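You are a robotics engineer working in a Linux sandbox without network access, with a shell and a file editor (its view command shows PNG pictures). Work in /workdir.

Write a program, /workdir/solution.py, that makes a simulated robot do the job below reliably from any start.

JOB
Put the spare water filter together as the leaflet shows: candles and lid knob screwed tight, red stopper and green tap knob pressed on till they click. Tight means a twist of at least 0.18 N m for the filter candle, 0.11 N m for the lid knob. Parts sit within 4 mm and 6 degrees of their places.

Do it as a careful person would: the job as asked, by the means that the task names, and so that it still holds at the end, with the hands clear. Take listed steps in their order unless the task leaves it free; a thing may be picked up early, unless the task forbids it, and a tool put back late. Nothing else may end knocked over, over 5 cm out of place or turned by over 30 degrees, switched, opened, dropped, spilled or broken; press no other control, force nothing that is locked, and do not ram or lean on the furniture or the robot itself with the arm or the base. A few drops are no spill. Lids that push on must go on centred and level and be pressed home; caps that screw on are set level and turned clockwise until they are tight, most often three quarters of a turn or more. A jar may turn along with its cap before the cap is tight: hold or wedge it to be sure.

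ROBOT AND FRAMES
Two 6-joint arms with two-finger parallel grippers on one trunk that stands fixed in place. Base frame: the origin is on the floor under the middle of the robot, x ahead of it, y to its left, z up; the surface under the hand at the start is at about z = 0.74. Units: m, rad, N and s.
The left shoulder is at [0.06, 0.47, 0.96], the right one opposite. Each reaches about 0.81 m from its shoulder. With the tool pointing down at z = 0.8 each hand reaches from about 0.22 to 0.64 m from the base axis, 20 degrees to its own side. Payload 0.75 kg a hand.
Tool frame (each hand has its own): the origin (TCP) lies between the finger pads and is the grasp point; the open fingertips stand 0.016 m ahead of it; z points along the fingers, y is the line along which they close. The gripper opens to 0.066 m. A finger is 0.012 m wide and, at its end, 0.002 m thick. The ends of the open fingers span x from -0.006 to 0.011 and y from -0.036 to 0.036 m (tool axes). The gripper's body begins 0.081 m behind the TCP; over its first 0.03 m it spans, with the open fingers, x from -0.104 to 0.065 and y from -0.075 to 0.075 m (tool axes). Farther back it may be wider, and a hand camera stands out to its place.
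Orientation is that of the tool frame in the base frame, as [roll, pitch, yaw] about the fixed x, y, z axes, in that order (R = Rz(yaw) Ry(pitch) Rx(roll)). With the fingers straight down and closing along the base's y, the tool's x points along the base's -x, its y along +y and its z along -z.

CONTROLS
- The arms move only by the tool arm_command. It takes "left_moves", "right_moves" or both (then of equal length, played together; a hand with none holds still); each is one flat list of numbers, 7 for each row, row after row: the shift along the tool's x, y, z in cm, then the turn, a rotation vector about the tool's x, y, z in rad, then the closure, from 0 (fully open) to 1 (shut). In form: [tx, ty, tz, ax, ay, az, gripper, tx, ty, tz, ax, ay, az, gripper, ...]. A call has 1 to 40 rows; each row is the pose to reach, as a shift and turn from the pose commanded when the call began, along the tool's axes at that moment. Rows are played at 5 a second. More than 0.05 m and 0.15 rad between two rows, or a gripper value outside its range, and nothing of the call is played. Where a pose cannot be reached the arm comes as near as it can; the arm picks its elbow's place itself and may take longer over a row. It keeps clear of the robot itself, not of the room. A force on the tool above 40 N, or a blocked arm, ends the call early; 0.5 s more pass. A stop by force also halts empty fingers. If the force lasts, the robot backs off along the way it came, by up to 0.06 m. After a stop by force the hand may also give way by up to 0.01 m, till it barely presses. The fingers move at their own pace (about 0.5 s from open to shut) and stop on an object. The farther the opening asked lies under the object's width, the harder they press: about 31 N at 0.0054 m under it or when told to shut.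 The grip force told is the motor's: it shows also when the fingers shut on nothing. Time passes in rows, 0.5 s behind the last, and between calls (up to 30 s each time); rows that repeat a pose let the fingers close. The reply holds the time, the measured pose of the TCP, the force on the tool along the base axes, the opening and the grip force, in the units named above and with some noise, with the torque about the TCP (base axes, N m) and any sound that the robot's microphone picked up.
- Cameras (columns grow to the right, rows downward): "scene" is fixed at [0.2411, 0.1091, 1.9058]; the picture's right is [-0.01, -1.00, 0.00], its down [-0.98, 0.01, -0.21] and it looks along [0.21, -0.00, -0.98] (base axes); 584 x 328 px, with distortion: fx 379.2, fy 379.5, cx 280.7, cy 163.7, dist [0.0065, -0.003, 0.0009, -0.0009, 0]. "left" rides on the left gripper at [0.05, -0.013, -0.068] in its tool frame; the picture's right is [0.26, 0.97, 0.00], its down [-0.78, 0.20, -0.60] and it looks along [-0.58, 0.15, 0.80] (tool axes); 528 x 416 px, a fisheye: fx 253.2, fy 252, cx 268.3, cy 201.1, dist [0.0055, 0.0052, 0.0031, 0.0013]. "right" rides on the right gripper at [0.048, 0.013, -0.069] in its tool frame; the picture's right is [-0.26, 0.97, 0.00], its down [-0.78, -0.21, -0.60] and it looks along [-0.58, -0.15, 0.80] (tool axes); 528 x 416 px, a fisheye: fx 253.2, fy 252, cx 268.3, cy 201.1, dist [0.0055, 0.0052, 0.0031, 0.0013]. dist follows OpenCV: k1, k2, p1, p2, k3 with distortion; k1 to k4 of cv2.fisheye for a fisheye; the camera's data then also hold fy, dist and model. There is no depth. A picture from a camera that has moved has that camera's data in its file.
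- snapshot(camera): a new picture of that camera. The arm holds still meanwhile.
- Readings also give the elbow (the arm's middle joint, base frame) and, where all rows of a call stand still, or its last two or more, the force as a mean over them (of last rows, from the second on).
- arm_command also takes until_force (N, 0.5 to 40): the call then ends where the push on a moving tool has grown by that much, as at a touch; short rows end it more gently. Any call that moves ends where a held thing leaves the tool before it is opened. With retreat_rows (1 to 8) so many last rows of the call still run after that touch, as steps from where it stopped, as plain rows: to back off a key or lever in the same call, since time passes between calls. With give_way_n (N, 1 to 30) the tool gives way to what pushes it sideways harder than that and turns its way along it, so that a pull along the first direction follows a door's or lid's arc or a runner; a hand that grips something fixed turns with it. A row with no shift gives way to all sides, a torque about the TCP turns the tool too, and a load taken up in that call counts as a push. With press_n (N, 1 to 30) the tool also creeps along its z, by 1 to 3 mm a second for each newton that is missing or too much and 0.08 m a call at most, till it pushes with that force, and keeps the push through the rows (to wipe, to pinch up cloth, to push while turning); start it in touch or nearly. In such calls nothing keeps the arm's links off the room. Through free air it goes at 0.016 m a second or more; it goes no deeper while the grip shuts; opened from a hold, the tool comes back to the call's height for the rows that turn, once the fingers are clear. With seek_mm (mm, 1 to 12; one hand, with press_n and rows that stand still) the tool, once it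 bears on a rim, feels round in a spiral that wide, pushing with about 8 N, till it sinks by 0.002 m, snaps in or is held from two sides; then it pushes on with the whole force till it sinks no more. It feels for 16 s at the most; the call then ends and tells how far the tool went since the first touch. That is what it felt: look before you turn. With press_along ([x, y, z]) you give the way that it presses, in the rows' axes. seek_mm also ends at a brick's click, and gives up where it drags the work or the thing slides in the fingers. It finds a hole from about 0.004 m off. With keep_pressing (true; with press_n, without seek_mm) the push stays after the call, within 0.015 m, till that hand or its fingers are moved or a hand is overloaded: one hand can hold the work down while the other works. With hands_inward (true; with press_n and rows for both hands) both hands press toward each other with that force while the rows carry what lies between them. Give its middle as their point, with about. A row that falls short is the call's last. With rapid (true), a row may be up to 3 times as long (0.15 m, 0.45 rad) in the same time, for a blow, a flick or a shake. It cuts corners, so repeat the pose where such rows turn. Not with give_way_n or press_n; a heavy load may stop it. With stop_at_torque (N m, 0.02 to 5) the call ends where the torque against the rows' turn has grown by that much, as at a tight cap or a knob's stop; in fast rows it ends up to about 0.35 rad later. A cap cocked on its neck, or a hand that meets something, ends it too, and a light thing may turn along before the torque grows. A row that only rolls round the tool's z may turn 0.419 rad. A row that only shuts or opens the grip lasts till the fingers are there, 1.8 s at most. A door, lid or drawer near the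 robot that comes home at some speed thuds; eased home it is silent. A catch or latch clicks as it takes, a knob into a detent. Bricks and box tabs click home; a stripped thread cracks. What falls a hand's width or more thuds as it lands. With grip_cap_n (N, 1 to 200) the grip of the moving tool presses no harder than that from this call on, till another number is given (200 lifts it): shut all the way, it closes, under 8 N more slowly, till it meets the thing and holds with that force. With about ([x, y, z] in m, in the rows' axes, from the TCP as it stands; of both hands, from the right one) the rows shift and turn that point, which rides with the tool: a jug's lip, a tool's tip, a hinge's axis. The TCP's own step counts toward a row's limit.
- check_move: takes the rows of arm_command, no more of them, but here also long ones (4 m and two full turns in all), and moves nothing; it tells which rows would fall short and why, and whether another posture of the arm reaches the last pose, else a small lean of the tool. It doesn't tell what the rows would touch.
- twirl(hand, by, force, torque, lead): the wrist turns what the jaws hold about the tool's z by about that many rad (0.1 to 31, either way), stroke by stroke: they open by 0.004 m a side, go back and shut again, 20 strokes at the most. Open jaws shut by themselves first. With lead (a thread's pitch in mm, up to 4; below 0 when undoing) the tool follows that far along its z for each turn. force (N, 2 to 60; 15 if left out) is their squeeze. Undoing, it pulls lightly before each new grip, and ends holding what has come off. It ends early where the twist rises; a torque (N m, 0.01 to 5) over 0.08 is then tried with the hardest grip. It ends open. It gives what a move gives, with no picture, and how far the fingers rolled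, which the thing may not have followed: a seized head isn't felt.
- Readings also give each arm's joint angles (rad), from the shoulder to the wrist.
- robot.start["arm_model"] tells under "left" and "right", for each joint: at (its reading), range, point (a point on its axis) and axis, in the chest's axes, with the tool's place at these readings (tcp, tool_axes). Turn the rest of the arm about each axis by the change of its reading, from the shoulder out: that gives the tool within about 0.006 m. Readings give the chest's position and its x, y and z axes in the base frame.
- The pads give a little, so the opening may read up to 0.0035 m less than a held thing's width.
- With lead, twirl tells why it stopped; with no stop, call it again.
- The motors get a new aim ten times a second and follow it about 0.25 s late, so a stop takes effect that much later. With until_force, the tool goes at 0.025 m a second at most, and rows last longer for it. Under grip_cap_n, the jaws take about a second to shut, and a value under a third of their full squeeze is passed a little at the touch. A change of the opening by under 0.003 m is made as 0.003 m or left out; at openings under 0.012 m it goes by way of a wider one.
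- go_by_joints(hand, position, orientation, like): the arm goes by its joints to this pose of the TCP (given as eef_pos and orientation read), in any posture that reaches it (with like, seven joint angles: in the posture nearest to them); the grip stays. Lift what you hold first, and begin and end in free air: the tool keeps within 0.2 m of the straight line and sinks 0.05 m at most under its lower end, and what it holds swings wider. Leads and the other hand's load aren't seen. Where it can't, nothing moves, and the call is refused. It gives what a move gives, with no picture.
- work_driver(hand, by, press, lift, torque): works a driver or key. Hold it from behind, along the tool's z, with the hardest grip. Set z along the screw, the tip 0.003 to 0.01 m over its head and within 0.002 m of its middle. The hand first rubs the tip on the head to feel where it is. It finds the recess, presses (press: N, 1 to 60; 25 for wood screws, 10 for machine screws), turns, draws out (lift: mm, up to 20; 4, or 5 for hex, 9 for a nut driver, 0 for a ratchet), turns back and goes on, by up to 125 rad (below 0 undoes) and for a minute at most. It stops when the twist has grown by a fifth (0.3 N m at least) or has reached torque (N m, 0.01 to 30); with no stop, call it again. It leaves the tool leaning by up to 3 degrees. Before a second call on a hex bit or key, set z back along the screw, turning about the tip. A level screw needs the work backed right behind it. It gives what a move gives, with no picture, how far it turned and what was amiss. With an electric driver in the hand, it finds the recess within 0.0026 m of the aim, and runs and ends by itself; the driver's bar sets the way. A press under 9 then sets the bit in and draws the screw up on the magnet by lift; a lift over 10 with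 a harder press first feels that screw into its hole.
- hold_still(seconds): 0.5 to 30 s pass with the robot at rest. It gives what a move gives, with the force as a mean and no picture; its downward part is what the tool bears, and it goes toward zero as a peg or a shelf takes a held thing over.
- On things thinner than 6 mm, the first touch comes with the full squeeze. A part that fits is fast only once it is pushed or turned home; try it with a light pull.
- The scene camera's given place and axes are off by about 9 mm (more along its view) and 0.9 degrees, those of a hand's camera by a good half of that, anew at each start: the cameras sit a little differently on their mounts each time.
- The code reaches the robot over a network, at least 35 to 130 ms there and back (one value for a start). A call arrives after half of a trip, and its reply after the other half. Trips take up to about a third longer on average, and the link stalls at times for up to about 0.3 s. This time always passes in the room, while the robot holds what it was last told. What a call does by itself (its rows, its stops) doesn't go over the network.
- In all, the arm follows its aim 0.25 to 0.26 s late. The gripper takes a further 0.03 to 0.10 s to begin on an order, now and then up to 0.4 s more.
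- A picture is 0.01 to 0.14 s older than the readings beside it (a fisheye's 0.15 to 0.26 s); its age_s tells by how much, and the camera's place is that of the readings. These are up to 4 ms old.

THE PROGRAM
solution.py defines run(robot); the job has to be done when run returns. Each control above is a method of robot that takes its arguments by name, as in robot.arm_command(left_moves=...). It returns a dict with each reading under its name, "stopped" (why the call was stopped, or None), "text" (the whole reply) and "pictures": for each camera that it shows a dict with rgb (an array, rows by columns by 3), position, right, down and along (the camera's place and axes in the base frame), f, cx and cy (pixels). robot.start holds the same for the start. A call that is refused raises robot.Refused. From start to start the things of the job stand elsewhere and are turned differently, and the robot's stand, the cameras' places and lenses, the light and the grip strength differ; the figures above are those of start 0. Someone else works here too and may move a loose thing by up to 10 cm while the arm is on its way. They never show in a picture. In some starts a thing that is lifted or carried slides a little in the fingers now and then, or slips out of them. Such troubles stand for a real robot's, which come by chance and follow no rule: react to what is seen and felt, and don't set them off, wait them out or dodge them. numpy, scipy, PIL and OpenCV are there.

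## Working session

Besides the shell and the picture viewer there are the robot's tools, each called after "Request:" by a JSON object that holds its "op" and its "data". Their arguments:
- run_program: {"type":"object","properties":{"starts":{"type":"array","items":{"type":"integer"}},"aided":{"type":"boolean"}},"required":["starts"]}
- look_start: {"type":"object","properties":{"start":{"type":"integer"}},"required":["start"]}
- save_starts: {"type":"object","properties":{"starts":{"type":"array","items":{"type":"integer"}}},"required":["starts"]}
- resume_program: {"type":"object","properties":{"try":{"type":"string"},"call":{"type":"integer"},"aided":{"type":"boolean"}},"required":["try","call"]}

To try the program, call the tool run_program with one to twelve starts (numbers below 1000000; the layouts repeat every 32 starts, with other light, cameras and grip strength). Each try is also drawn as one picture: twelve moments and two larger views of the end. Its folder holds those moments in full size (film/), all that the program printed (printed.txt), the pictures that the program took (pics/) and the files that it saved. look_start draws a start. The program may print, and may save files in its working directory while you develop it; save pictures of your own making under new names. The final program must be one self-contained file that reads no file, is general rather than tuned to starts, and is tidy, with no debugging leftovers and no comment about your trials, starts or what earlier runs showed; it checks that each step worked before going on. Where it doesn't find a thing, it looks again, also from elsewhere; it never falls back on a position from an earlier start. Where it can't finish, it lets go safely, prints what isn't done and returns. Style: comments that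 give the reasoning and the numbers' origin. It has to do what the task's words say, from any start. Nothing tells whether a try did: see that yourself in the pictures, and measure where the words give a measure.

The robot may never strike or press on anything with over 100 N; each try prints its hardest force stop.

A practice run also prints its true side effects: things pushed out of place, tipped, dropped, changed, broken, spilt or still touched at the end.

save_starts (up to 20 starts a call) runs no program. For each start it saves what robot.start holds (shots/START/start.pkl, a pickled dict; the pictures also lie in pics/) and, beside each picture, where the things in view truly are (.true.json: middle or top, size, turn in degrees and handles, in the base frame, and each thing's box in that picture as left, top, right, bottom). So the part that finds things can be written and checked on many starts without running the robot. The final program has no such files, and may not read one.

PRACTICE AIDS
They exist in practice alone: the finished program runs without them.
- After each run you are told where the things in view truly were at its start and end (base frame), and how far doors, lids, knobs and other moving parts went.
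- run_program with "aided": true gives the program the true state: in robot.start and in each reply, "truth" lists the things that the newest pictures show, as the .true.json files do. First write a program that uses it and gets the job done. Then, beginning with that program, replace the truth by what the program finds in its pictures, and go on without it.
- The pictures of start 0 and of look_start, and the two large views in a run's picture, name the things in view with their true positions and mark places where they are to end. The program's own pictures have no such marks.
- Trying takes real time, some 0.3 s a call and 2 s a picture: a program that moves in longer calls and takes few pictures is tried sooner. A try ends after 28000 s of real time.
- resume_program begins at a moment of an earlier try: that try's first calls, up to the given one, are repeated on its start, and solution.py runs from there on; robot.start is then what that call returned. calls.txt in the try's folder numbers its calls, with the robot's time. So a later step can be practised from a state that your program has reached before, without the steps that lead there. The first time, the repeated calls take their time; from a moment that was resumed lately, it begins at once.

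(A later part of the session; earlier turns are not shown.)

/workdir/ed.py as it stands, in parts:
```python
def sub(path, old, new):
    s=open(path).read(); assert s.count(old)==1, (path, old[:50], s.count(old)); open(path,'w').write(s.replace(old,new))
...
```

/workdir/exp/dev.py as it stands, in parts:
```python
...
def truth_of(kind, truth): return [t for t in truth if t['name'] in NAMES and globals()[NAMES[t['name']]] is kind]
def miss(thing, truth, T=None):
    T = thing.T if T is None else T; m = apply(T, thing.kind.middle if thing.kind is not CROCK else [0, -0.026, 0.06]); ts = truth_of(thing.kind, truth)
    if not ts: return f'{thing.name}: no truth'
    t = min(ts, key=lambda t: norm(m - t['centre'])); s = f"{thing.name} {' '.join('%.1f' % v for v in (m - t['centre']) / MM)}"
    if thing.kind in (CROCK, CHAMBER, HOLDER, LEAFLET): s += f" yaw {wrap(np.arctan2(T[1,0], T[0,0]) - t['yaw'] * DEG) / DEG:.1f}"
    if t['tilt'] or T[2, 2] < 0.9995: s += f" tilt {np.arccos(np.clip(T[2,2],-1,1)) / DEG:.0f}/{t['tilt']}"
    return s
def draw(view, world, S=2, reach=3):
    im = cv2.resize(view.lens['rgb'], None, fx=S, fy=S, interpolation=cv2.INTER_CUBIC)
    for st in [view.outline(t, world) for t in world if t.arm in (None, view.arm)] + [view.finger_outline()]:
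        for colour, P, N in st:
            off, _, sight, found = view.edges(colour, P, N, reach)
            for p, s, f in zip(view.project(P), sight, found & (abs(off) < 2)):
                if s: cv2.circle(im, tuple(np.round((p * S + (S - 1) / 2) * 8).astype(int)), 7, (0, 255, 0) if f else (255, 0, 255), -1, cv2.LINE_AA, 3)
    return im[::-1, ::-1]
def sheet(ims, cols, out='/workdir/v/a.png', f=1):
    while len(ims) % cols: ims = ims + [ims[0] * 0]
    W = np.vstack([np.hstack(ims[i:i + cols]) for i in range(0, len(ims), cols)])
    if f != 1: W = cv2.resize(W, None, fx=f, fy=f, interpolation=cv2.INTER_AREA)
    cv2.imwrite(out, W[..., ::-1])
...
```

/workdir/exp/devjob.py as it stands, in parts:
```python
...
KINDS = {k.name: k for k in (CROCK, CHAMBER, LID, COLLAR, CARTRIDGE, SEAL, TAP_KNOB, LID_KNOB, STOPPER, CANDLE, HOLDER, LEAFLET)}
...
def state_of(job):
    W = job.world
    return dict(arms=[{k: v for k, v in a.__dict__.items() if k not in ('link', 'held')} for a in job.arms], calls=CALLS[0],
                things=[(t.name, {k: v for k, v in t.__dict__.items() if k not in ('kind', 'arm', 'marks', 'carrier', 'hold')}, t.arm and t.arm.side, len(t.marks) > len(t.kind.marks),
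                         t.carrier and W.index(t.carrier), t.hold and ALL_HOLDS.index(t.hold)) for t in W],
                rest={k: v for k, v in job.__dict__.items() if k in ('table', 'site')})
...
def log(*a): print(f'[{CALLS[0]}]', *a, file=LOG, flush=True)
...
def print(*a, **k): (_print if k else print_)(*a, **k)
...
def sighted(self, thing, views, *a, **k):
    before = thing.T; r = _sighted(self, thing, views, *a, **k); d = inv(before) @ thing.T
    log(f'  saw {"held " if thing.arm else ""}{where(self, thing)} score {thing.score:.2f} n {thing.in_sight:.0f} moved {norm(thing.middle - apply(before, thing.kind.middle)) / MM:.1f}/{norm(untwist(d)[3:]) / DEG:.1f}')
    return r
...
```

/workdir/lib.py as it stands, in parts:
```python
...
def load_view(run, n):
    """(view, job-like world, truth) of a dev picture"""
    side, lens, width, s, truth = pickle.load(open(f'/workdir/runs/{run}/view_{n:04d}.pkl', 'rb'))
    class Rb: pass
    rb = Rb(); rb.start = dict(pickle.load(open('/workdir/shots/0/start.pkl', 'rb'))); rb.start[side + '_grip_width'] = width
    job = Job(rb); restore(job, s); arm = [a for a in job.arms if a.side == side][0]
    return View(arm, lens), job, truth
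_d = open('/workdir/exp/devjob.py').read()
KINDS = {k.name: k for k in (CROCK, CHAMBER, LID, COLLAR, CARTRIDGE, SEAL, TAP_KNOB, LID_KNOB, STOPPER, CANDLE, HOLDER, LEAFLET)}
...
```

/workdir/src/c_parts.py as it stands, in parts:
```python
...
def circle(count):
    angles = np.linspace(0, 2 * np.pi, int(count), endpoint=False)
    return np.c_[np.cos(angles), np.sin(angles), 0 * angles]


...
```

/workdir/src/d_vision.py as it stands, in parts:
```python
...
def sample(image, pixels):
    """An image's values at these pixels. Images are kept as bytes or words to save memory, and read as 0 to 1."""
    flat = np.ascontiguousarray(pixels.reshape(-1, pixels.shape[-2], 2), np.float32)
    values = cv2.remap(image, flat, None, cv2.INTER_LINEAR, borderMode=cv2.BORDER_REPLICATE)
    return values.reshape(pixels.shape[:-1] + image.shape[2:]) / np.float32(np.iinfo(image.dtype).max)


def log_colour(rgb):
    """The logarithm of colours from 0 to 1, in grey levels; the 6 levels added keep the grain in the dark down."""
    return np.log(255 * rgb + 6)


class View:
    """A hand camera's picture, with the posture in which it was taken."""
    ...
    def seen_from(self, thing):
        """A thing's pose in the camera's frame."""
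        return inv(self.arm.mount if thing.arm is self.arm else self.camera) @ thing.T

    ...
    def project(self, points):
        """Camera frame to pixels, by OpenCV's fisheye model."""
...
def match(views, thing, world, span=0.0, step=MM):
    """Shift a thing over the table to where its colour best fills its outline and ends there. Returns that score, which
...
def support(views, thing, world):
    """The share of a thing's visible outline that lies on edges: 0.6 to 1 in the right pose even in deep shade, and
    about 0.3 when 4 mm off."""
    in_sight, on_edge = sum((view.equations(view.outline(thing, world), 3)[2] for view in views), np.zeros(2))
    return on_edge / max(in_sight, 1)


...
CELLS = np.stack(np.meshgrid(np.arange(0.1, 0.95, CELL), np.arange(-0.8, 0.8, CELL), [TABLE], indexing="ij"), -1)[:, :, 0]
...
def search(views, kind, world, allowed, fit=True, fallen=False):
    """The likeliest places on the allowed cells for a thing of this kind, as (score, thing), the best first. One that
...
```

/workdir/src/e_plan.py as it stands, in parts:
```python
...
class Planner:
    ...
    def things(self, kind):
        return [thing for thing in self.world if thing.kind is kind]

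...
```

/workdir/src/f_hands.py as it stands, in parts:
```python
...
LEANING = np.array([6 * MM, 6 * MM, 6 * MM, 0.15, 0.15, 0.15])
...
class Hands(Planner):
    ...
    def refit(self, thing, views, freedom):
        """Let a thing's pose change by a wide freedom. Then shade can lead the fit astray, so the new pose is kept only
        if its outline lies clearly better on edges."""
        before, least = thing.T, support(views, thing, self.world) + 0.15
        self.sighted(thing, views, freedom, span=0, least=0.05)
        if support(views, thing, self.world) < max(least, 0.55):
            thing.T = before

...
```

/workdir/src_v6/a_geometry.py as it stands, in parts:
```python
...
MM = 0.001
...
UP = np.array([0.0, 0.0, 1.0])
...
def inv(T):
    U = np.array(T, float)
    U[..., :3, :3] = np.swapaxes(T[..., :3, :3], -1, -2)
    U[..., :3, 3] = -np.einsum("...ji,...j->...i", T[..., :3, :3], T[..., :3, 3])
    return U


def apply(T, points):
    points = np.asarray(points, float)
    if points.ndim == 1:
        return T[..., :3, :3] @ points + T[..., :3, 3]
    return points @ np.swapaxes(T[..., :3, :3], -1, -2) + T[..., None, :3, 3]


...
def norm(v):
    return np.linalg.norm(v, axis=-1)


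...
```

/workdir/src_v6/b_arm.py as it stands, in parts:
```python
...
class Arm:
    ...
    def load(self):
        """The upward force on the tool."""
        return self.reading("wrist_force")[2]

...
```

```bash
cd /workdir && cat ed.py exp/s3.py exp/v1.py pall.sh exp/p2.py; sed -n 1,62p exp/dev.py
```

```text
def sub(path, old, new):
    s=open(path).read(); assert s.count(old)==1, (path, old[:50], s.count(old)); open(path,'w').write(s.replace(old,new))
def between(path, a, b, new):
    s=open(path).read(); i=s.index(a); j=s.index(b,i+1) if b else len(s); open(path,'w').write(s[:i]+new+s[j:])
A,B,C,D,P,H,J=['/workdir/src/'+n+'.py' for n in ('a_geometry','b_arm','c_parts','d_vision','e_plan','f_hands','g_job')]
import sys,time
exec(open('/workdir/lib.py').read())
for run in sys.argv[1:]:
    t0=time.time()
    if run.startswith('010'):
        arms,views,tt=load_survey(run); arms=list(arms.values())
        from truth import truth as T_
        tt=T_(int(run.split('start')[1])%32)
    else:
        job,views,tt=survey_of(run); arms=job.arms
    world,missing,table=first_sight(views,arms)
    R=[]
    for t in world:
        m=apply(t.T,t.kind.middle if t.kind is not CROCK else [0,-.026,.06]); ts=truth_of(t.kind,tt)
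        if ts: R.append((t,m,min((np.array(u['centre']) for u in ts),key=lambda c:norm(m-c))))
    d=np.array([m-c for t,m,c in R]); c=np.array([c for t,m,c in R]); c0=c-c.mean(0); d-=np.median(d,0)
    w=np.clip((c0[:,0]*d[:,1]-c0[:,1]*d[:,0]).sum()/(c0[:,:2]**2).sum(),-.02,.02); d-=w*np.c_[-c0[:,1],c0[:,0],0*c0[:,0]]; e=norm(d-np.median(d,0))/MM
    print(run,f'{time.time()-t0:.0f}s median {np.median(e):.1f}',[k.name for k in missing],[(r[0].name,round(x,1)) for r,x in zip(R,e) if x>2.5], miss([t for t in world if t.kind is CROCK][0],tt).split('yaw')[1],flush=True)
    print('    dirs',[(t.name[:4],round(float(wrap(np.arctan2(t.T[1,2],t.T[0,2])-min(truth_of(t.kind,tt),key=lambda u:norm(t.middle-u['centre']))['yaw']*DEG-np.pi/2)/DEG))) for t in world if t.lies and t.kind in (CANDLE,STOPPER)],flush=True)
from lib import *
import sys
ims=[]
for spec in sys.argv[1:]:
    run,n,k,name=spec.split(':'); name=name.replace('_',' ')
    ns=[int(f[-8:-4]) for f in sorted(glob.glob(f'runs/{run}/view_*.pkl')) if int(f[-8:-4])<=int(n)][-int(k):]
    for i in ns:
        v,job,tt=load_view(run,i); ts=truth_of(KINDS[name],tt or [])
        if not ts: print('no truth',i); continue
        p=v.project(apply(inv(v.camera),np.array(ts[0]['centre']))[None])[0]
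        H=70; im=np.pad(v.lens['rgb'],((H,H),(H,H),(0,0))); x,y=np.clip(p,0,[527,415]).astype(int)
        im=cv2.resize(im[y:y+2*H,x:x+2*H],None,fx=2.5,fy=2.5,interpolation=cv2.INTER_CUBIC)
        ims.append((255*(im/255)**0.7).astype(np.uint8))
sheet(ims,4)
#!/bin/bash
cd /workdir; export OMP_NUM_THREADS=1 OPENBLAS_NUM_THREADS=1; (python3 exp/p1.py $(seq 0 2 31) > v/o1.txt &  python3 exp/p1.py $(seq 1 2 31) > v/o2.txt; wait); sort -n v/o1.txt v/o2.txt | sed 's/([0-9.,-]*)/T/g; s/site([^)]*)//; s/0>0//g' > v/o.txt
exec(open('lib.py').read()); import time,sys,os,traceback
from truth import truth
def fake(s):
    class Rb: pass
    rb=Rb(); rb.start=pickle.load(open(f'shots/{s}/start.pkl','rb')); link=Link(rb)
    class FA(Arm):
        q=property(lambda self:self._q if hasattr(self,'_q') else PARK); width=property(lambda self:getattr(self,'_w',0.066))
    P=Planner([FA(link,'left'),FA(link,'right')]); tt=truth(s)
    for t in tt:
        if t['name'] not in NAMES: continue
        th=from_truth(t)
        if th.kind in (CANDLE,STOPPER):
            r=th.kind.rests[0]; th.T=shift(*t['centre'][:2],TABLE)@spin('z',t['yaw']*DEG+np.pi/2)@shift(*-apply(r,th.kind.middle)[:2])@r
        P.world.append(th)
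    hx=P.things(HOLDER)[0].T[0,3]; edge=min([0.19,0.24,0.29],key=lambda e:abs(hx-0.13-e))
    if s in (9,23): edge={9:0.19,23:0.24}[s]
    hy=P.things(HOLDER)[0].T[1,3] if s!=23 else -0.385; P.table=np.maximum(np.minimum(CELLS[...,0]-edge,0.65-abs(CELLS[...,1]-hy-0.337)),0)
    return P
def go(P,arm,T,log):
    for o in P.arms:
        if o is not arm: o._q=PARK
    up,ac,dn=P.route(arm,T); arm._q=arm.ik(T)
    if len(ac)>1: log.append('via')
def carry_out(P,thing0,log,seat=None,**k):
    for n in range(7):
        m=P.next_move(thing0,seat,**k); thing=m.thing
        arm,tool,target,hold=m.arm,m.tool,m.target,m.hold; arm._w=hold.opening; thing.hold=hold
        go(P,arm,shift(z=0.05)@tool if np.isfinite(arm.strain(arm.ik(shift(z=0.05)@tool))) else shift(z=0.03)@tool,log); arm._q=arm.ik(tool); arm._w=hold.width
        thing.put(inv(tool)@thing.T,arm=arm); arm.held=thing
        t2=P.seating_turn(arm,target); T=t2.T@inv(thing.T); go(P,arm,shift(z=0.025)@T,log); arm._q=arm.ik(T)
        thing.put(t2.T,target.carrier); arm.held=None; arm._w=hold.release; thing.fitted=target is seat; thing.rested.append(thing.middle)
        log.append(f"{thing.name[:5] if n==0 or thing is not thing0 else ''}{'*' if hold is not HOLDS[thing.kind] else ''}{arm.side[0].upper()}{lean_of(tool)/DEG:.0f}>{lean_of(T)/DEG:.0f}"+('' if target is seat else 'H' if target.carrier else '(%.2f,%.2f)'%tuple(thing.middle[:2]))+(f'c{m.cost:.0f}' if m.cost>15 else ''))
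        if target is seat or seat is None: return
    raise Trouble('loop')
def whole(s):
    global P
    P=fake(s); log=[]; t0=time.time(); one=lambda k:P.things(k)[0]
    try:
        crock=one(CROCK); site=P.choose_site(crock); log.append('site(%.2f,%.2f|%.2f,%.2f)'%(*site[:2],*[norm((site-a.shoulder)[:2]) for a in P.arms])); room=P.swept(crock,site)
        for n in range(14):
            w=P.in_the_way(crock,site)
            if not w: break
            carry_out(P,w[0][0],log,takers=w[0][1],keep_clear=w[0][2])
        for n in range(4):
            if norm((crock.T[:3,3]-site)[:2])<0.005: break
            m,leg=P.drag_leg(crock,site); arm,tool=m.arm,m.tool; crock.T=shift(*leg)@crock.T; log.append(f'drag{arm.side[0]}{lean_of(tool)/DEG:.0f}:{norm(leg):.2f}')
        log.clear(); rng=np.random.default_rng(s); c=one(CARTRIDGE); p0=c.middle.copy()
        for k in range(3):
            for _ in range(200):
                p=p0+rng.random()*(site-p0)+rng.normal(0,0.05,3); c.put(shift(*p[:2],TABLE)@spin('z',rng.random()*6.28)@shift(-.038)@CARTRIDGE.rests[1]); c.fitted=False; c.rested=[]
                if gaps(apply(c.T,c.kind.skin),P.standing(c)).min()>0 and P.table[cell_of(p)]>0.02: break
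            log.append('|| (%.2f,%.2f)'%tuple(p[:2]))
            try: carry_out(P,c,log,Seat(crock,shift(z=.022)))
            except (Trouble,Mishap) as e: log.append(f'!!! {e}'); [setattr(a,'held',None) for a in P.arms]
    except Exception as e: log.append(f'!!! {type(e).__name__} {e} '+traceback.format_exc().split('\n')[-4][-60:])
    print(s,f'{time.time()-t0:.0f}s',' '.join(log),flush=True)
for s in map(int,sys.argv[1:]): whole(s)


# ---- development helpers
import pickle
np.set_printoptions(precision=4, suppress=True, linewidth=170)
CAL = {8: {'right': ([0.3, 0, 0.3, -1.5, 2.1, -0.1], [8.5, 0.8, 1.5, -2.2, -0.2, 1.5]), 'left': ([0.9, -0.1, 0.2, -3.2, -1.3, 1.9], [-1.9, -1.8, 0.6, 1.2, 3.7, -3.6])}}
def set_cal(arm, s):
    o, b = CAL[s][arm.side]; arm.offsets = np.radians(o); arm.base = shift(*arm.shoulder) @ twist(np.array(b) * MM) @ shift(*-arm.shoulder)
def down(p, yaw=0., tilt=0.): return shift(*p) @ spin('z', yaw) @ spin('y', np.pi - tilt)
def tr(link, name): return [t for t in link.reply['truth'] if t['name'] == name]
def brief(link, name): return [(t['centre'], t['yaw'], t['tilt']) for t in tr(link, name)]
def extra(reply):
    return ' | '.join(l for l in reply['text'].split('\n') if not re.match(r'(left_|right_|chest|time|truth|right joints|left joints)', l))[:400]
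NAMES = {'water filter leaflet': 'LEAFLET', 'filter crock': 'CROCK', 'upper chamber': 'CHAMBER', 'filter lid': 'LID', 'filter collar': 'COLLAR', 'mineral cartridge': 'CARTRIDGE', 'candle seal': 'SEAL', 'tap knob': 'TAP_KNOB', 'lid knob': 'LID_KNOB', 'blanking stopper': 'STOPPER', 'filter candle': 'CANDLE', 'candle holder': 'HOLDER'}
def truth_of(kind, truth): return [t for t in truth if t['name'] in NAMES and globals()[NAMES[t['name']]] is kind]
def miss(thing, truth, T=None):
    T = thing.T if T is None else T; m = apply(T, thing.kind.middle if thing.kind is not CROCK else [0, -0.026, 0.06]); ts = truth_of(thing.kind, truth)
    if not ts: return f'{thing.name}: no truth'
    t = min(ts, key=lambda t: norm(m - t['centre'])); s = f"{thing.name} {' '.join('%.1f' % v for v in (m - t['centre']) / MM)}"
    if thing.kind in (CROCK, CHAMBER, HOLDER, LEAFLET): s += f" yaw {wrap(np.arctan2(T[1,0], T[0,0]) - t['yaw'] * DEG) / DEG:.1f}"
    if t['tilt'] or T[2, 2] < 0.9995: s += f" tilt {np.arccos(np.clip(T[2,2],-1,1)) / DEG:.0f}/{t['tilt']}"
    return s
def draw(view, world, S=2, reach=3):
    im = cv2.resize(view.lens['rgb'], None, fx=S, fy=S, interpolation=cv2.INTER_CUBIC)
    for st in [view.outline(t, world) for t in world if t.arm in (None, view.arm)] + [view.finger_outline()]:
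        for colour, P, N in st:
            off, _, sight, found = view.edges(colour, P, N, reach)
            for p, s, f in zip(view.project(P), sight, found & (abs(off) < 2)):
                if s: cv2.circle(im, tuple(np.round((p * S + (S - 1) / 2) * 8).astype(int)), 7, (0, 255, 0) if f else (255, 0, 255), -1, cv2.LINE_AA, 3)
    return im[::-1, ::-1]
def sheet(ims, cols, out='/workdir/v/a.png', f=1):
    while len(ims) % cols: ims = ims + [ims[0] * 0]
    W = np.vstack([np.hstack(ims[i:i + cols]) for i in range(0, len(ims), cols)])
    if f != 1: W = cv2.resize(W, None, fx=f, fy=f, interpolation=cv2.INTER_AREA)
    cv2.imwrite(out, W[..., ::-1])
def load_survey(run):
    start, log = pickle.load(open(f'/workdir/runs/{run}/log.pkl', 'rb'))
    class Rb: pass
    rb = Rb(); rb.start = start; link = Link(rb); arms = {h: Arm(link, h) for h in ('left', 'right')}
    return arms, [View(arms[h], p) for h, p, r in log], log[-1][2]['truth']
def load_old(run, arms=None):
    L = pickle.load(open(f'/workdir/runs/{run}/log.pkl', 'rb'))
    class Rb: pass
    rb = Rb(); rb.start = L[0][1]; link = Link(rb); arms = arms or {h: Arm(link, h) for h in ('left', 'right')}; views = []; r = rb.start
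    for e in L:
        if e[0] != 'snap': r = e[-1]
        elif e[1] in arms and r[e[1] + '_grip_width'] > 0.064:
            v = View(arms[e[1]], e[2]['pictures'][e[1]])
            if v.q[4] < 1.95: views.append(v)
    return arms, views, r['truth']
def rectify(view, T, half, res=0.25, gamma=1., tick=10, lines=()):
    a = np.arange(-half[0], half[0], res) + res / 2; b = -(np.arange(-half[1], half[1], res) + res / 2)
    P = np.stack(np.meshgrid(a, b, [0]), -1)[:, :, 0] * MM
    im = (255 * (sample(view.lens['rgb'], view.project(apply(inv(view.camera) @ T, P)))) ** gamma).astype(np.uint8).copy()
    px = lambda x, y: (int(round((x + half[0]) / res)), int(round((half[1] - y) / res)))
    for x in range(-int(half[0]) // tick * tick, int(half[0]) + 1, tick):
        for y in range(-int(half[1]) // tick * tick, int(half[1]) + 1, tick): cv2.circle(im, px(x, y), 3 if x == y == 0 else 1, (255, 255, 0), -1)
    for l in lines: cv2.polylines(im, [np.array([px(*p) for p in l])], False, (0, 255, 0), 1)
    return im
def from_truth(t):
    k = globals()[NAMES[t['name']]]; T = shift(t['centre'][0], t['centre'][1], t['foot_top_z'][0]) @ spin('z', t['yaw'] * DEG)
    return Thing(k, T @ shift(y=0.026) if k is CROCK else T)
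```

```bash
cd /workdir && cat > /tmp/e.py <<'EOF'
from ed import *
sub('/workdir/exp/devjob.py', "('kind', 'arm', 'marks', 'carrier', 'hold')", "('kind', 'arm', 'marks', 'carrier', 'hold', 'bound_for')")
EOF
python3 /tmp/e.py
cat > exp/o1.py <<'EOF'
# on_its_head margins on the grasp views
from lib import *
import sys,re
for run in sorted(sum([glob.glob('runs/'+p) for p in sys.argv[1:]],[])):
    L=open(run+'/log.txt').read().split('\n'); run=run[5:]; out=[]
    for i,l in enumerate(L):
        m=re.match(r'\[(\d+)\]   saw (cartridge|tap knob)',l)
        if not m or not os.path.exists(f'runs/{run}/view_{int(m[1]):04d}.pkl'): continue
        if not any(re.match(r'\[\d+\]  (lower|close|grasp)',x) for x in L[i+1:i+3]): continue
        v,job,tt=load_view(run,int(m[1])); t=job.things(KINDS[m[2]])[0]
        if t.lies or t.arm: continue
        job.sighted(t,[v])
        circles = np.array([circle(24) * share * t.kind.bore + t.kind.height * UP for share in (0.5, 1.8)])
        px=v.project(apply(v.seen_from(t), circles))
        hole, beside = log_colour(sample(v.rgb, px)).mean((1, 2))
        ts=truth_of(t.kind,tt or [])
        out.append(f"{m[2][:3]}{m[1]}:{beside-hole:.2f}"+(f"(t{ts[0]['tilt']})" if ts and ts[0]['tilt'] else '')+('' if sample(v.usable,px).min()>.9 else '!'))
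    print(run,*out,flush=True)
EOF
export OMP_NUM_THREADS=1 OPENBLAS_NUM_THREADS=1; (python3 exp/o1.py '028_*' '030_*' > v/o1.txt & python3 exp/o1.py '029_*' '031_*' > v/o2.txt; wait); cat v/o1.txt v/o2.txt
```

```text
028_start104 tap72:-0.08 tap226:-0.03 car288:0.00
028_start108 tap111:-0.04 tap245:-0.02 tap290:-0.07 car348:-0.00
028_start111 tap279:-0.01 tap321:-0.10 car379:0.01
028_start113 tap202:-0.01 tap249:-0.05 car307:0.00
028_start115 tap71:-0.08 tap214:-0.07 car269:-0.00
028_start118 tap71:-0.07 tap223:-0.09 car281:0.01
028_start122 tap175:-0.10 car228:0.01
028_start125 tap217:-0.05 car290:-0.00
028_start96 tap298:-0.04 car353:0.00
028_start99 tap246:-0.08 car304:-0.00
030_start105 car112:-0.01
030_start106 tap70:-0.05 car114:0.00
030_start107 tap72:-0.06 car116:-0.00
030_start109 tap69:-0.01 car112:-0.00
030_start110 tap69:-0.08 car106:0.00
030_start112 tap72:-0.08 car130:0.00
030_start114 tap70:-0.04 car113:0.00
030_start116 tap72:-0.04 car129:-0.01
029_start100 tap105:-0.06 tap310:-0.08 car363:0.01
029_start101 tap70:-0.05 tap212:-0.06 car318:0.01
029_start102 tap154:-0.07 car222:0.01
029_start103 tap71:-0.09 tap209:-0.05 car267:0.00
029_start105
029_start115 tap73:-0.04 tap249:0.05 car317:-0.00
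029_start118 tap71:-0.08 tap218:-0.05 car275:0.00
029_start97 tap178:-0.04 car235:-0.00
029_start98 tap238:-0.05 car295:-0.01
029_start99 tap225:-0.07 car280:-0.00
031_start106 tap186:-0.06 car250:-0.00
031_start107 tap216:-0.08 car279:0.00
031_start109 tap248:-0.02 tap398:-0.04 car468:0.00 car640:0.00
031_start110 tap173:-0.11 car228:-0.00
031_start112 tap150:-0.05 tap183:-0.06 tap237:-0.08 car293:0.00 car368:-0.00
031_start114 tap236:-0.08 car295:0.01
031_start116 tap225:-0.09 car278:-0.00 car386:1.63 car662:1.78(t180) car985:1.69(t180) car1245:1.66(t180) car1298:1.47(t180) car1359:1.50(t180)
031_start117 tap235:0.03 car292:0.00
031_start119 tap200:-0.04 tap243:-0.01(t90) tap485:-0.06(t90) tap756:-0.11(t90) tap1099:-0.14(t90) tap1364:-0.02(t90) tap1398:0.03(t90)
031_start120 tap226:-0.09 car279:0.01
031_start121 tap250:-0.09 car309:-0.00
031_start123 tap198:-0.05 tap284:-0.08 car343:-0.00
```

```bash
cd /workdir && cat > exp/o2.py <<'EOF'
# search(fallen) on given views: run:call:k:kind
from lib import *
import sys,time
ims=[]
for spec in sys.argv[1:]:
    run,n,k,name=spec.split(':'); name=name.replace('_',' '); kind=KINDS[name]
    ns=[int(f[-8:-4]) for f in sorted(glob.glob(f'runs/{run}/view_*.pkl')) if int(f[-8:-4])<=int(n)][-int(k):]
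    v,job,tt=load_view(run,ns[-1]); views=[]
    for i in ns:
        side,lens,width,s,t2=pickle.load(open(f'runs/{run}/view_{i:04d}.pkl','rb')); job.link.reply[side+'_grip_width']=width
        views.append(View([a for a in job.arms if a.side==side][0],lens))
        if t2 and truth_of(kind,t2): tt=t2
    thing=job.things(kind)[0]; others=[o for o in job.world if o is not thing]
    ts=truth_of(kind,tt); c=np.array(ts[0]['centre']); t0=time.time()
    found=search(views,kind,others,(norm((CELLS-c)[...,:2])<0.2)&(job.table>5*MM),fallen=True)
    print(spec,ns,'truth',c,ts[0]['tilt'],f'{time.time()-t0:.1f}s')
    for s,t in found[:4]: print(f'     {s:.2f}',miss(t,tt),'lies' if t.lies else '')
    t=found[0][1]; job.world[job.world.index(thing)]=t; job.refit(t,views,LEANING); print('     refit',miss(t,tt), f'support {support(views,t,job.world):.2f}',flush=True)
    v=views[-1]; im=draw(v,[t]+[o for o in others if o.kind.big],2)[::-1,::-1]
    p=v.project(apply(inv(v.camera),t.middle)[None])[0]*2; H=180; im=np.pad(im,((H,H),(H,H),(0,0))); x,y=np.clip(p,0,[1055,831]).astype(int)
    ims.append(im[y:y+2*H,x:x+2*H])
sheet(ims,4)
EOF
for r in 030_start105 030_start107 030_start109 030_start112 030_start116 030_start110; do echo $r; grep -E 'DEVSLIP|DROP|MISHAP|find_again|FAILED' runs/$r/log.txt | cut -c1-150 | head -8; ls runs/$r | grep view_ | sed 's/view_//; s/.pkl//' | tail -n +19 | tr '\n' ' '; echo; done; cat exp/drop.py
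```

```text
030_start105
[81]  find_again tap knob -0.5 1.1 -0.5
[103] DROP lid knob h 0.08 lean 7 [(array([-0.002, -0.01 ,  0.011]), 0)] []
[127] DROP cartridge h 0.07 lean 1 [(array([-0.058, -0.005,  0.022]), 90)] []
[172] DROP seal h 0.22 lean 1 [(array([-0.006,  0.002,  0.005]), 0)] ['thud, thud']
[194] DROP seal h 0.12 lean 1 [(array([-0.   , -0.004,  0.005]), 0)] ['thud']
[220] DROP collar h 0.07 lean 2 [(array([ 0.004, -0.003,  0.01 ]), 0)] []
[244] DROP lid h 0.22 lean 2 [(array([ 0.006, -0.006,  0.022]), 0)] ['thud']
[264] DROP candle h 0.14 lean 4 [(array([-0.011,  0.04 ,  0.017]), 92)] ['thud']
0069 0074 0078 0081 0090 0099 0112 0123 0131 0135 0139 0146 0168 0177 0190 0201 0216 0227 0240 0251 0260 0270 0298 
030_start107
[87] DROP tap knob h 0.13 lean 6 [(array([0.003, 0.006, 0.01 ]), 0)] ['thud']
[111] DROP lid knob h 0.12 lean 2 [(array([ 0.001, -0.002,  0.011]), 0)] ['thud']
[129] DROP cartridge h 0.22 lean 1 [(array([-0.034,  0.019,  0.022]), 90)] ['thud']
[168] DROP seal h 0.22 lean 10 [(array([-0.026, -0.01 ,  0.005]), 180)] ['thud']
[211] DROP collar h 0.22 lean 3 [(array([-0.009,  0.006,  0.01 ]), 0)] ['thud']
[228] DROP lid h 0.22 lean 1 [(array([0.004, 0.002, 0.022]), 0)] ['thud']
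[257] DROP candle h 0.09 lean 3 [(array([-0.01 , -0.037,  0.017]), 92)] []
[281] DROP upper chamber h 0.07 lean 2 [(array([-0.003, -0.002,  0.047]), 0)] []
0072 0083 0094 0107 0116 0125 0133 0136 0142 0150 0164 0173 0177 0182 0191 0207 0216 0224 0238 0253 0262 0277 
030_start109
[87] DROP tap knob h 0.22 lean 11 [(array([-0.007, -0.006,  0.01 ]), 0)] ['thud']
[108] DROP lid knob h 0.12 lean 1 [(array([-0.003, -0.002,  0.011]), 0)] ['thud']
[128] DROP cartridge h 0.12 lean 2 [(array([-0.139,  0.05 ,  0.022]), 90)] ['thud']
[166] DROP seal h 0.07 lean 1 [(array([0.002, 0.006, 0.005]), 0)] []
[202] DROP collar h 0.11 lean 2 [(array([-0.002,  0.002,  0.01 ]), 0)] ['thud']
[228] DROP lid h 0.07 lean 2 [(array([ 0.002, -0.005,  0.022]), 0)] []
[255] DROP candle h 0.09 lean 0 [(array([-0.028,  0.004,  0.017]), 92)] []
[279] DROP stopper h 0.23 lean 7 [(array([ 0.006, -0.014,  0.009]), 98)] ['thud']
0069 0083 0094 0104 0112 0124 0132 0136 0140 0150 0162 0176 0198 0209 0224 0236 0251 0262 0275 0284 0296 
030_start112
[89] DROP tap knob h 0.12 lean 1 [(array([0.013, 0.013, 0.012]), 90)] ['thud']
[125] DROP lid knob h 0.07 lean 7 [(array([ 0.001, -0.006,  0.011]), 0)] []
[144] DROP cartridge h 0.22 lean 2 [(array([-0.056,  0.007,  0.022]), 90)] ['thud']
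[176] DROP seal h 0.08 lean 2 [(array([0.001, 0.004, 0.005]), 0)] []
[197] DROP seal h 0.22 lean 1 [(array([ 0.003, -0.001,  0.005]), 0)] ['thud']
[223]  find_again collar -5.1 3.9 -0.0
[249] DROP lid h 0.07 lean 1 [(array([ 0.007, -0.007,  0.022]), 0)] []
[280] DROP candle h 0.14 lean 2 [(array([0.002, 0.038, 0.017]), 92)] ['thud']
0072 0085 0094 0097 0101 0110 0121 0130 0140 0148 0151 0155 0162 0172 0183 0193 0207 0214 0218 0223 0231 0245 0260 0276 0284 0299 
030_start116
[95] DROP tap knob h 0.22 lean 2 [(array([-0.013,  0.008,  0.01 ]), 0)] ['thud']
[120] DROP lid knob h 0.07 lean 2 [(array([-0.006, -0.006,  0.011]), 0)] []
[145] DROP cartridge h 0.07 lean 2 [(array([-0.048, -0.012,  0.022]), 90)] []
[179] DROP seal h 0.13 lean 6 [(array([0.026, 0.012, 0.005]), 180)] ['thud']
[242] DROP collar h 0.22 lean 2 [(array([-0.002, -0.004,  0.01 ]), 0)] ['thud']
[261] DROP lid h 0.12 lean 1 [(array([-0.001, -0.007,  0.022]), 0)] ['thud']
[281] DROP candle h 0.14 lean 2 [(array([-0.024,  0.024,  0.017]), 92)] ['thud']
[309] DROP stopper h 0.23 lean 8 [(array([-0.001,  0.022,  0.009]), 98)] ['thud']
0072 0091 0101 0116 0129 0141 0149 0153 0159 0165 0175 0183 0188 0195 0201 0225 0238 0247 0257 0268 0277 0292 0305 0313 0323 
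030_start110
[82] DROP tap knob h 0.22 lean 1 [(array([-0.186,  0.083, -0.684]), 0)] ['thud, thud']
[100]  find_again lid knob 2.4 -0.5 -0.3
[122] DROP cartridge h 0.12 lean 1 [(array([ 0.011, -0.009,  0.038]), 0)] ['thud']
[155] DROP seal h 0.22 lean 1 [(array([-0.006,  0.005,  0.005]), 0)] ['thud']
[176] DROP seal h 0.22 lean 1 [(array([-0.003,  0.002,  0.005]), 0)] ['thud']
[207] DROP collar h 0.12 lean 2 [(array([-0.003, -0.001,  0.01 ]), 0)] ['thud']
[227] DROP lid h 0.12 lean 2 [(array([-0.001, -0.001,  0.022]), 0)] ['thud']
[255] DROP candle h 0.14 lean 3 [(array([0.01 , 0.042, 0.017]), 92)] ['thud']
0069 0078 0088 0093 0096 0100 0106 0118 0129 0151 0159 0172 0183 0203 0213 0223 0236 0251 0261 0275 0286 0298 0309 0315 0319 
def run(robot):
    job = begin(robot); job.survey(); rng = np.random.default_rng(int(abs(robot.start['left_eef_pos'][0]) * 1e4))
    for kind, k in ((TAP_KNOB, 0), (LID_KNOB, 0), (CARTRIDGE, 0), (SEAL, 0), (SEAL, 1), (COLLAR, 0), (LID, 0), (CANDLE, 0), (STOPPER, 0), (CHAMBER, 0)):
        try:
            thing = job.things(kind)[k]; hold = HOLDS[kind]
            move = cheapest(Move(thing, arm, hold, job.costs_at(arm, thing, hold, thing.T, hold.opening), None) for arm in job.arms)
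            if move is None: continue
            arm = move.arm; job.take(move); h = rng.choice([0.05, 0.1, 0.2])
            col = job.column(arm, arm.tool)[:int(h / 0.025) + 1]; arm.follow(col[1:])
            d = np.array([0.36, -0.07, 0]) - arm.tool[:3, 3] * [1, 1, 0]; d = unit(d)
            T = arm.tool; aims = arm.ik(shift(*np.outer(d, [0.005, 0.015, 0.035, 0.05, 0.06, 0.06])) @ T); c = arm.closure; o = 1 - hold.opening / FULL_OPENING
            if not np.isfinite(aims).all(): aims = np.array([arm.aim] * 6)
            p0 = (arm.tool @ thing.T)[:3, 3]
            arm.play(aims, [c, o, o, o, o, o]); arm.held = None; thing.put(shift(*p0[:2], TABLE) @ kind.rests[0])
            job.link.call('hold_still', seconds=8); s = job.link.call('snapshot', camera='scene')
            ts = truth_of(kind, s.get('truth', [])); others = [t.middle for t in job.things(kind) if t is not thing]
            ts = [t for t in ts if all(norm(o - t['centre']) > 0.015 for o in others)]
            log('DROP', kind.name, f'h {p0[2] - TABLE:.2f} lean {lean_of(T) / DEG:.0f}', [(np.round(np.array(t['centre']) - [p0[0], p0[1], TABLE], 3), t['tilt']) for t in ts], job.link.sounds[-2:]); job.link.sounds.clear()
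            if ts and ts[0]['centre'][2] > 0.7:
                c = np.array(ts[0]['centre']); thing.T = shift(*(c - thing.middle)[:2]) @ thing.T
                if ts[0]['tilt'] > 8 and kind not in (CANDLE, STOPPER):
                    job.views_of(c, 3, 0.15); log('VIEWS', kind.name, ts[0])
        except (Mishap, Trouble) as m:
            log('SKIP', kind.name, m)
            try: job.free_hands()
            except (Mishap, Trouble): pass
```

```bash
cd /workdir && export OMP_NUM_THREADS=1 OPENBLAS_NUM_THREADS=1; python3 exp/o2.py 030_start105:139:3:cartridge 030_start107:142:3:cartridge 030_start109:140:3:cartridge 030_start112:155:3:cartridge 030_start116:159:3:cartridge 030_start112:101:3:tap_knob 031_start119:227:3:tap_knob 031_start109:810:3:upper_chamber 031_start109:1485:3:stopper 030_start110:319:3:upper_chamber 030_start107:182:3:seal 030_start116:195:3:seal 2>&1 | tail -90
```

```text
030_start105:139:3:cartridge [131, 135, 139] truth [0.367 0.426 0.762] 90 2.8s
     0.83 cartridge -2.6 4.8 0.1 tilt 90/90 lies
     0.83 cartridge -2.6 4.8 0.1 tilt 90/90 lies
     0.82 cartridge -2.0 4.9 -0.1 tilt 90/90 lies
     0.82 cartridge -2.2 4.9 -0.1 tilt 90/90 lies
     refit cartridge -2.6 4.8 0.1 tilt 90/90 support 0.99
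030_start107:142:3:cartridge [133, 136, 142] truth [0.472 0.276 0.762] 90 2.7s
     0.94 cartridge -3.1 -0.7 -0.0 tilt 90/90 lies
     0.94 cartridge -3.1 -0.7 -0.0 tilt 90/90 lies
     0.94 cartridge -3.2 -0.6 -0.0 tilt 90/90 lies
     0.90 cartridge -2.5 -0.9 -0.0 tilt 90/90 lies
     refit cartridge -3.1 -0.7 -0.0 tilt 90/90 support 0.99
030_start109:140:3:cartridge [132, 136, 140] truth [0.325 0.364 0.762] 90 2.4s
     0.85 cartridge 3.9 -2.2 0.2 tilt 90/90 lies
     0.84 cartridge 3.8 -2.3 0.2 tilt 90/90 lies
     0.84 cartridge 3.9 -2.0 0.1 tilt 90/90 lies
     0.83 cartridge 4.4 -2.4 0.2 tilt 90/90 lies
     refit cartridge 3.9 -2.2 0.2 tilt 90/90 support 1.00
030_start112:155:3:cartridge [148, 151, 155] truth [0.229 0.368 0.762] 90 2.4s
     0.67 cartridge -3.4 3.5 -0.2 tilt 90/90 lies
     0.67 cartridge -4.4 4.0 -0.1 tilt 90/90 lies
     0.66 cartridge -4.5 4.1 -0.1 tilt 90/90 lies
     0.66 cartridge -3.7 3.9 -0.1 tilt 90/90 lies
     refit cartridge -3.4 3.5 -0.2 tilt 90/90 support 0.91
030_start116:159:3:cartridge [149, 153, 159] truth [0.288 0.223 0.762] 90 2.6s
     0.77 cartridge 1.1 3.7 0.1 tilt 90/90 lies
     0.77 cartridge 1.0 3.7 0.1 tilt 90/90 lies
     0.74 cartridge 1.7 3.8 0.1 tilt 90/90 lies
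     0.74 cartridge 1.5 3.8 0.1 tilt 90/90 lies
     refit cartridge 1.1 3.7 0.1 tilt 90/90 support 0.91
030_start112:101:3:tap_knob [94, 97, 101] truth [ 0.345 -0.176  0.752] 90 1.9s
     0.83 tap knob -2.3 2.6 -0.3 tilt 90/90 lies
     0.83 tap knob -2.4 2.7 -0.3 tilt 90/90 lies
     0.83 tap knob -2.5 2.7 -0.3 tilt 90/90 lies
     0.83 tap knob -2.3 2.7 -0.3 tilt 90/90 lies
     refit tap knob -2.3 2.6 -0.3 tilt 90/90 support 0.97
031_start119:227:3:tap_knob [221, 224, 227] truth [ 0.374 -0.535  0.752] 90 1.9s
     0.79 tap knob -0.4 -1.5 -0.3 tilt 90/90 lies
     0.79 tap knob -0.2 -1.3 -0.4 tilt 90/90 lies
     0.79 tap knob -0.5 -1.3 -0.4 tilt 90/90 lies
     0.79 tap knob -0.2 -1.3 -0.4 tilt 90/90 lies
     refit tap knob -0.4 -1.5 -0.3 tilt 90/90 support 1.00
031_start109:810:3:upper_chamber [803, 806, 810] truth [ 0.574 -0.395  0.795] 7 1.6s
     0.51 upper chamber -0.7 -5.7 -7.4 yaw -1.9 tilt 0/7 
     0.50 upper chamber -1.7 -6.6 -7.4 yaw -1.9 tilt 0/7 
     0.42 upper chamber -25.1 -1.7 20.5 yaw -12.4 tilt 90/7 lies
     0.34 upper chamber 5.3 14.4 20.5 yaw 82.8 tilt 90/7 lies
     refit upper chamber -1.8 -6.3 -0.4 yaw -2.0 tilt 6/7 support 1.00
031_start109:1485:3:stopper [1478, 1482, 1485] truth [ 0.42  -0.331  0.749] 98 1.6s
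     0.84 stopper -1.5 -3.9 0.6 tilt 97/98 lies
     0.84 stopper -1.6 -4.0 0.6 tilt 97/98 lies
     0.83 stopper -1.5 -4.0 0.6 tilt 97/98 lies
     0.83 stopper -1.5 -4.0 0.6 tilt 97/98 lies
     refit stopper -1.5 -3.9 0.6 tilt 97/98 support 0.91
030_start110:319:3:upper_chamber [309, 315, 319] truth [ 0.817 -0.094  0.816] 90 3.4s
     0.41 upper chamber 2.5 -2.1 0.0 yaw -84.1 tilt 90/90 lies
     0.41 upper chamber 2.5 -2.1 -0.0 yaw -84.3 tilt 90/90 lies
     0.41 upper chamber 2.5 -2.3 -0.0 yaw -90.6 tilt 90/90 lies
     0.41 upper chamber 2.5 -2.3 -0.0 yaw -90.7 tilt 90/90 lies
     refit upper chamber 2.5 -2.1 0.0 yaw -84.1 tilt 90/90 support 0.96
030_start107:182:3:seal [173, 177, 182] truth [ 0.619 -0.532  0.745] 180 0.3s
     0.61 seal -1.7 -1.6 0.1 tilt 0/180 
     0.30 seal -62.0 116.4 4.0 tilt 0/180 
     0.25 seal -45.6 124.8 4.0 tilt 0/180 
     0.15 seal -130.8 -75.8 4.0 
     refit seal -1.7 -1.6 0.1 tilt 0/180 support 0.93
030_start116:195:3:seal [183, 188, 195] truth [ 0.349 -0.498  0.745] 180 0.3s
     0.57 seal 3.7 2.3 0.2 tilt 0/180 
     0.57 seal 3.6 2.2 0.2 tilt 0/180 
     -0.00 seal 97.4 -141.0 0.0 tilt 0/180 
     -0.02 seal 111.1 -141.1 -0.0 tilt 0/180 
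     refit seal 3.7 2.3 0.2 tilt 0/180 support 0.90
```

View /workdir/v/a.png

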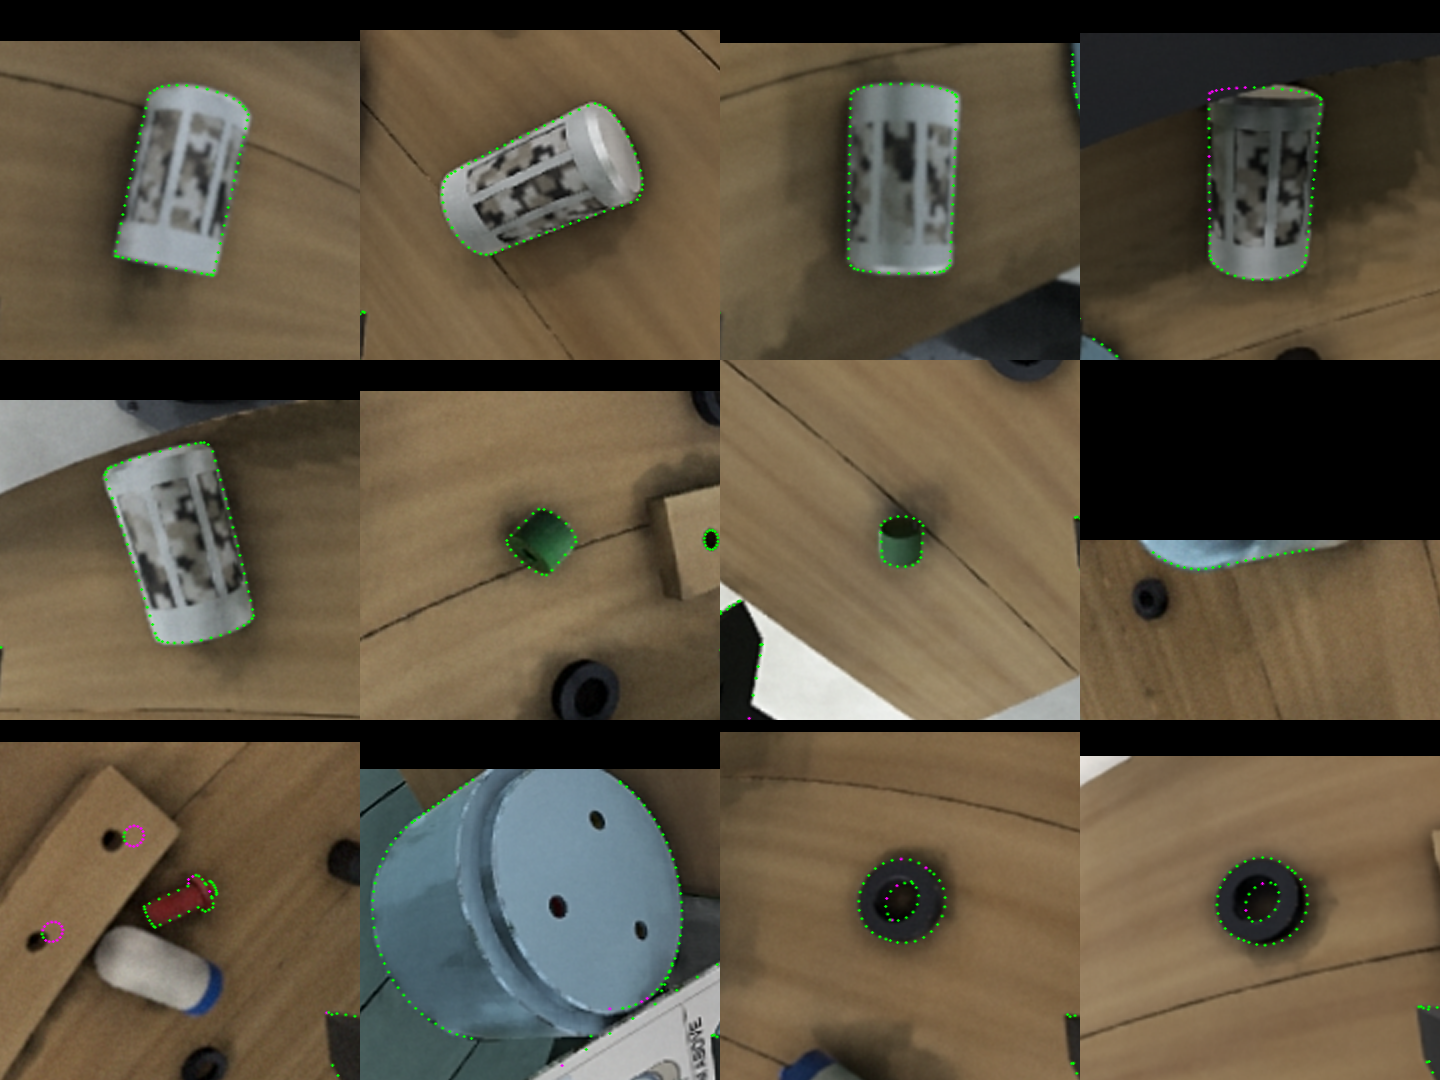

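```bash
cd /workdir && export OMP_NUM_THREADS=1 OPENBLAS_NUM_THREADS=1; (python3 exp/s3.py 031_start106 031_start109 031_start112 031_start116 031_start119 031_start121 029_start115 029_start105 > v/o1.txt 2>&1 & python3 exp/s3.py 031_start107 031_start110 031_start114 031_start117 031_start120 031_start123 029_start118 029_start99 > v/o2.txt 2>&1; wait); cat v/o1.txt v/o2.txt
```

```text
031_start106 25s median 0.9 [] []  0.2
    dirs [('cand', -4), ('cand', -4), ('stop', -26)]
031_start109 24s median 1.1 [] []  -0.4
    dirs [('cand', -5), ('cand', -5), ('stop', -27)]
031_start112 24s median 0.8 [] []  -0.0
    dirs [('cand', -5), ('cand', -5), ('stop', -173)]
031_start116 23s median 1.0 [] []  0.1
    dirs [('cand', -4), ('cand', -6), ('stop', -2)]
031_start119 23s median 1.2 [] []  0.3
    dirs [('cand', -5), ('cand', -6), ('stop', -155)]
031_start121 24s median 0.9 [] [('leaflet', np.float64(3.3))]  -0.5
    dirs [('cand', -4), ('cand', -6), ('stop', -27)]
029_start115 23s median 0.8 [] []  0.9
    dirs [('cand', -4), ('cand', -7), ('stop', -26)]
029_start105 22s median 1.2 [] []  -0.1
    dirs [('cand', -10), ('cand', -6), ('stop', -26)]
031_start107 23s median 0.9 [] []  -0.3
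    dirs [('cand', -3), ('cand', -6), ('stop', -154)]
031_start110 24s median 1.1 [] []  0.6
    dirs [('cand', -5), ('cand', -6), ('stop', -25)]
031_start114 24s median 1.3 [] []  -0.2
    dirs [('cand', -4), ('cand', -6), ('stop', -27)]
031_start117 23s median 1.0 [] []  0.8
    dirs [('cand', -6), ('cand', -4), ('stop', -26)]
031_start120 23s median 1.1 [] []  0.2
    dirs [('cand', -5), ('cand', -6), ('stop', -154)]
031_start123 24s median 0.7 [] []  -0.2
    dirs [('cand', -5), ('cand', -7), ('stop', -155)]
029_start118 22s median 0.9 [] []  1.1
    dirs [('cand', -5), ('cand', -5), ('stop', -154)]
029_start99 24s median 0.9 [] []  -0.0
    dirs [('cand', -5), ('cand', -4), ('stop', -24)]
```

```bash
cd /workdir && ./pall.sh; grep -c . v/o.txt; grep '!!!' v/o.txt | cut -c1-400
```

```text
32
```

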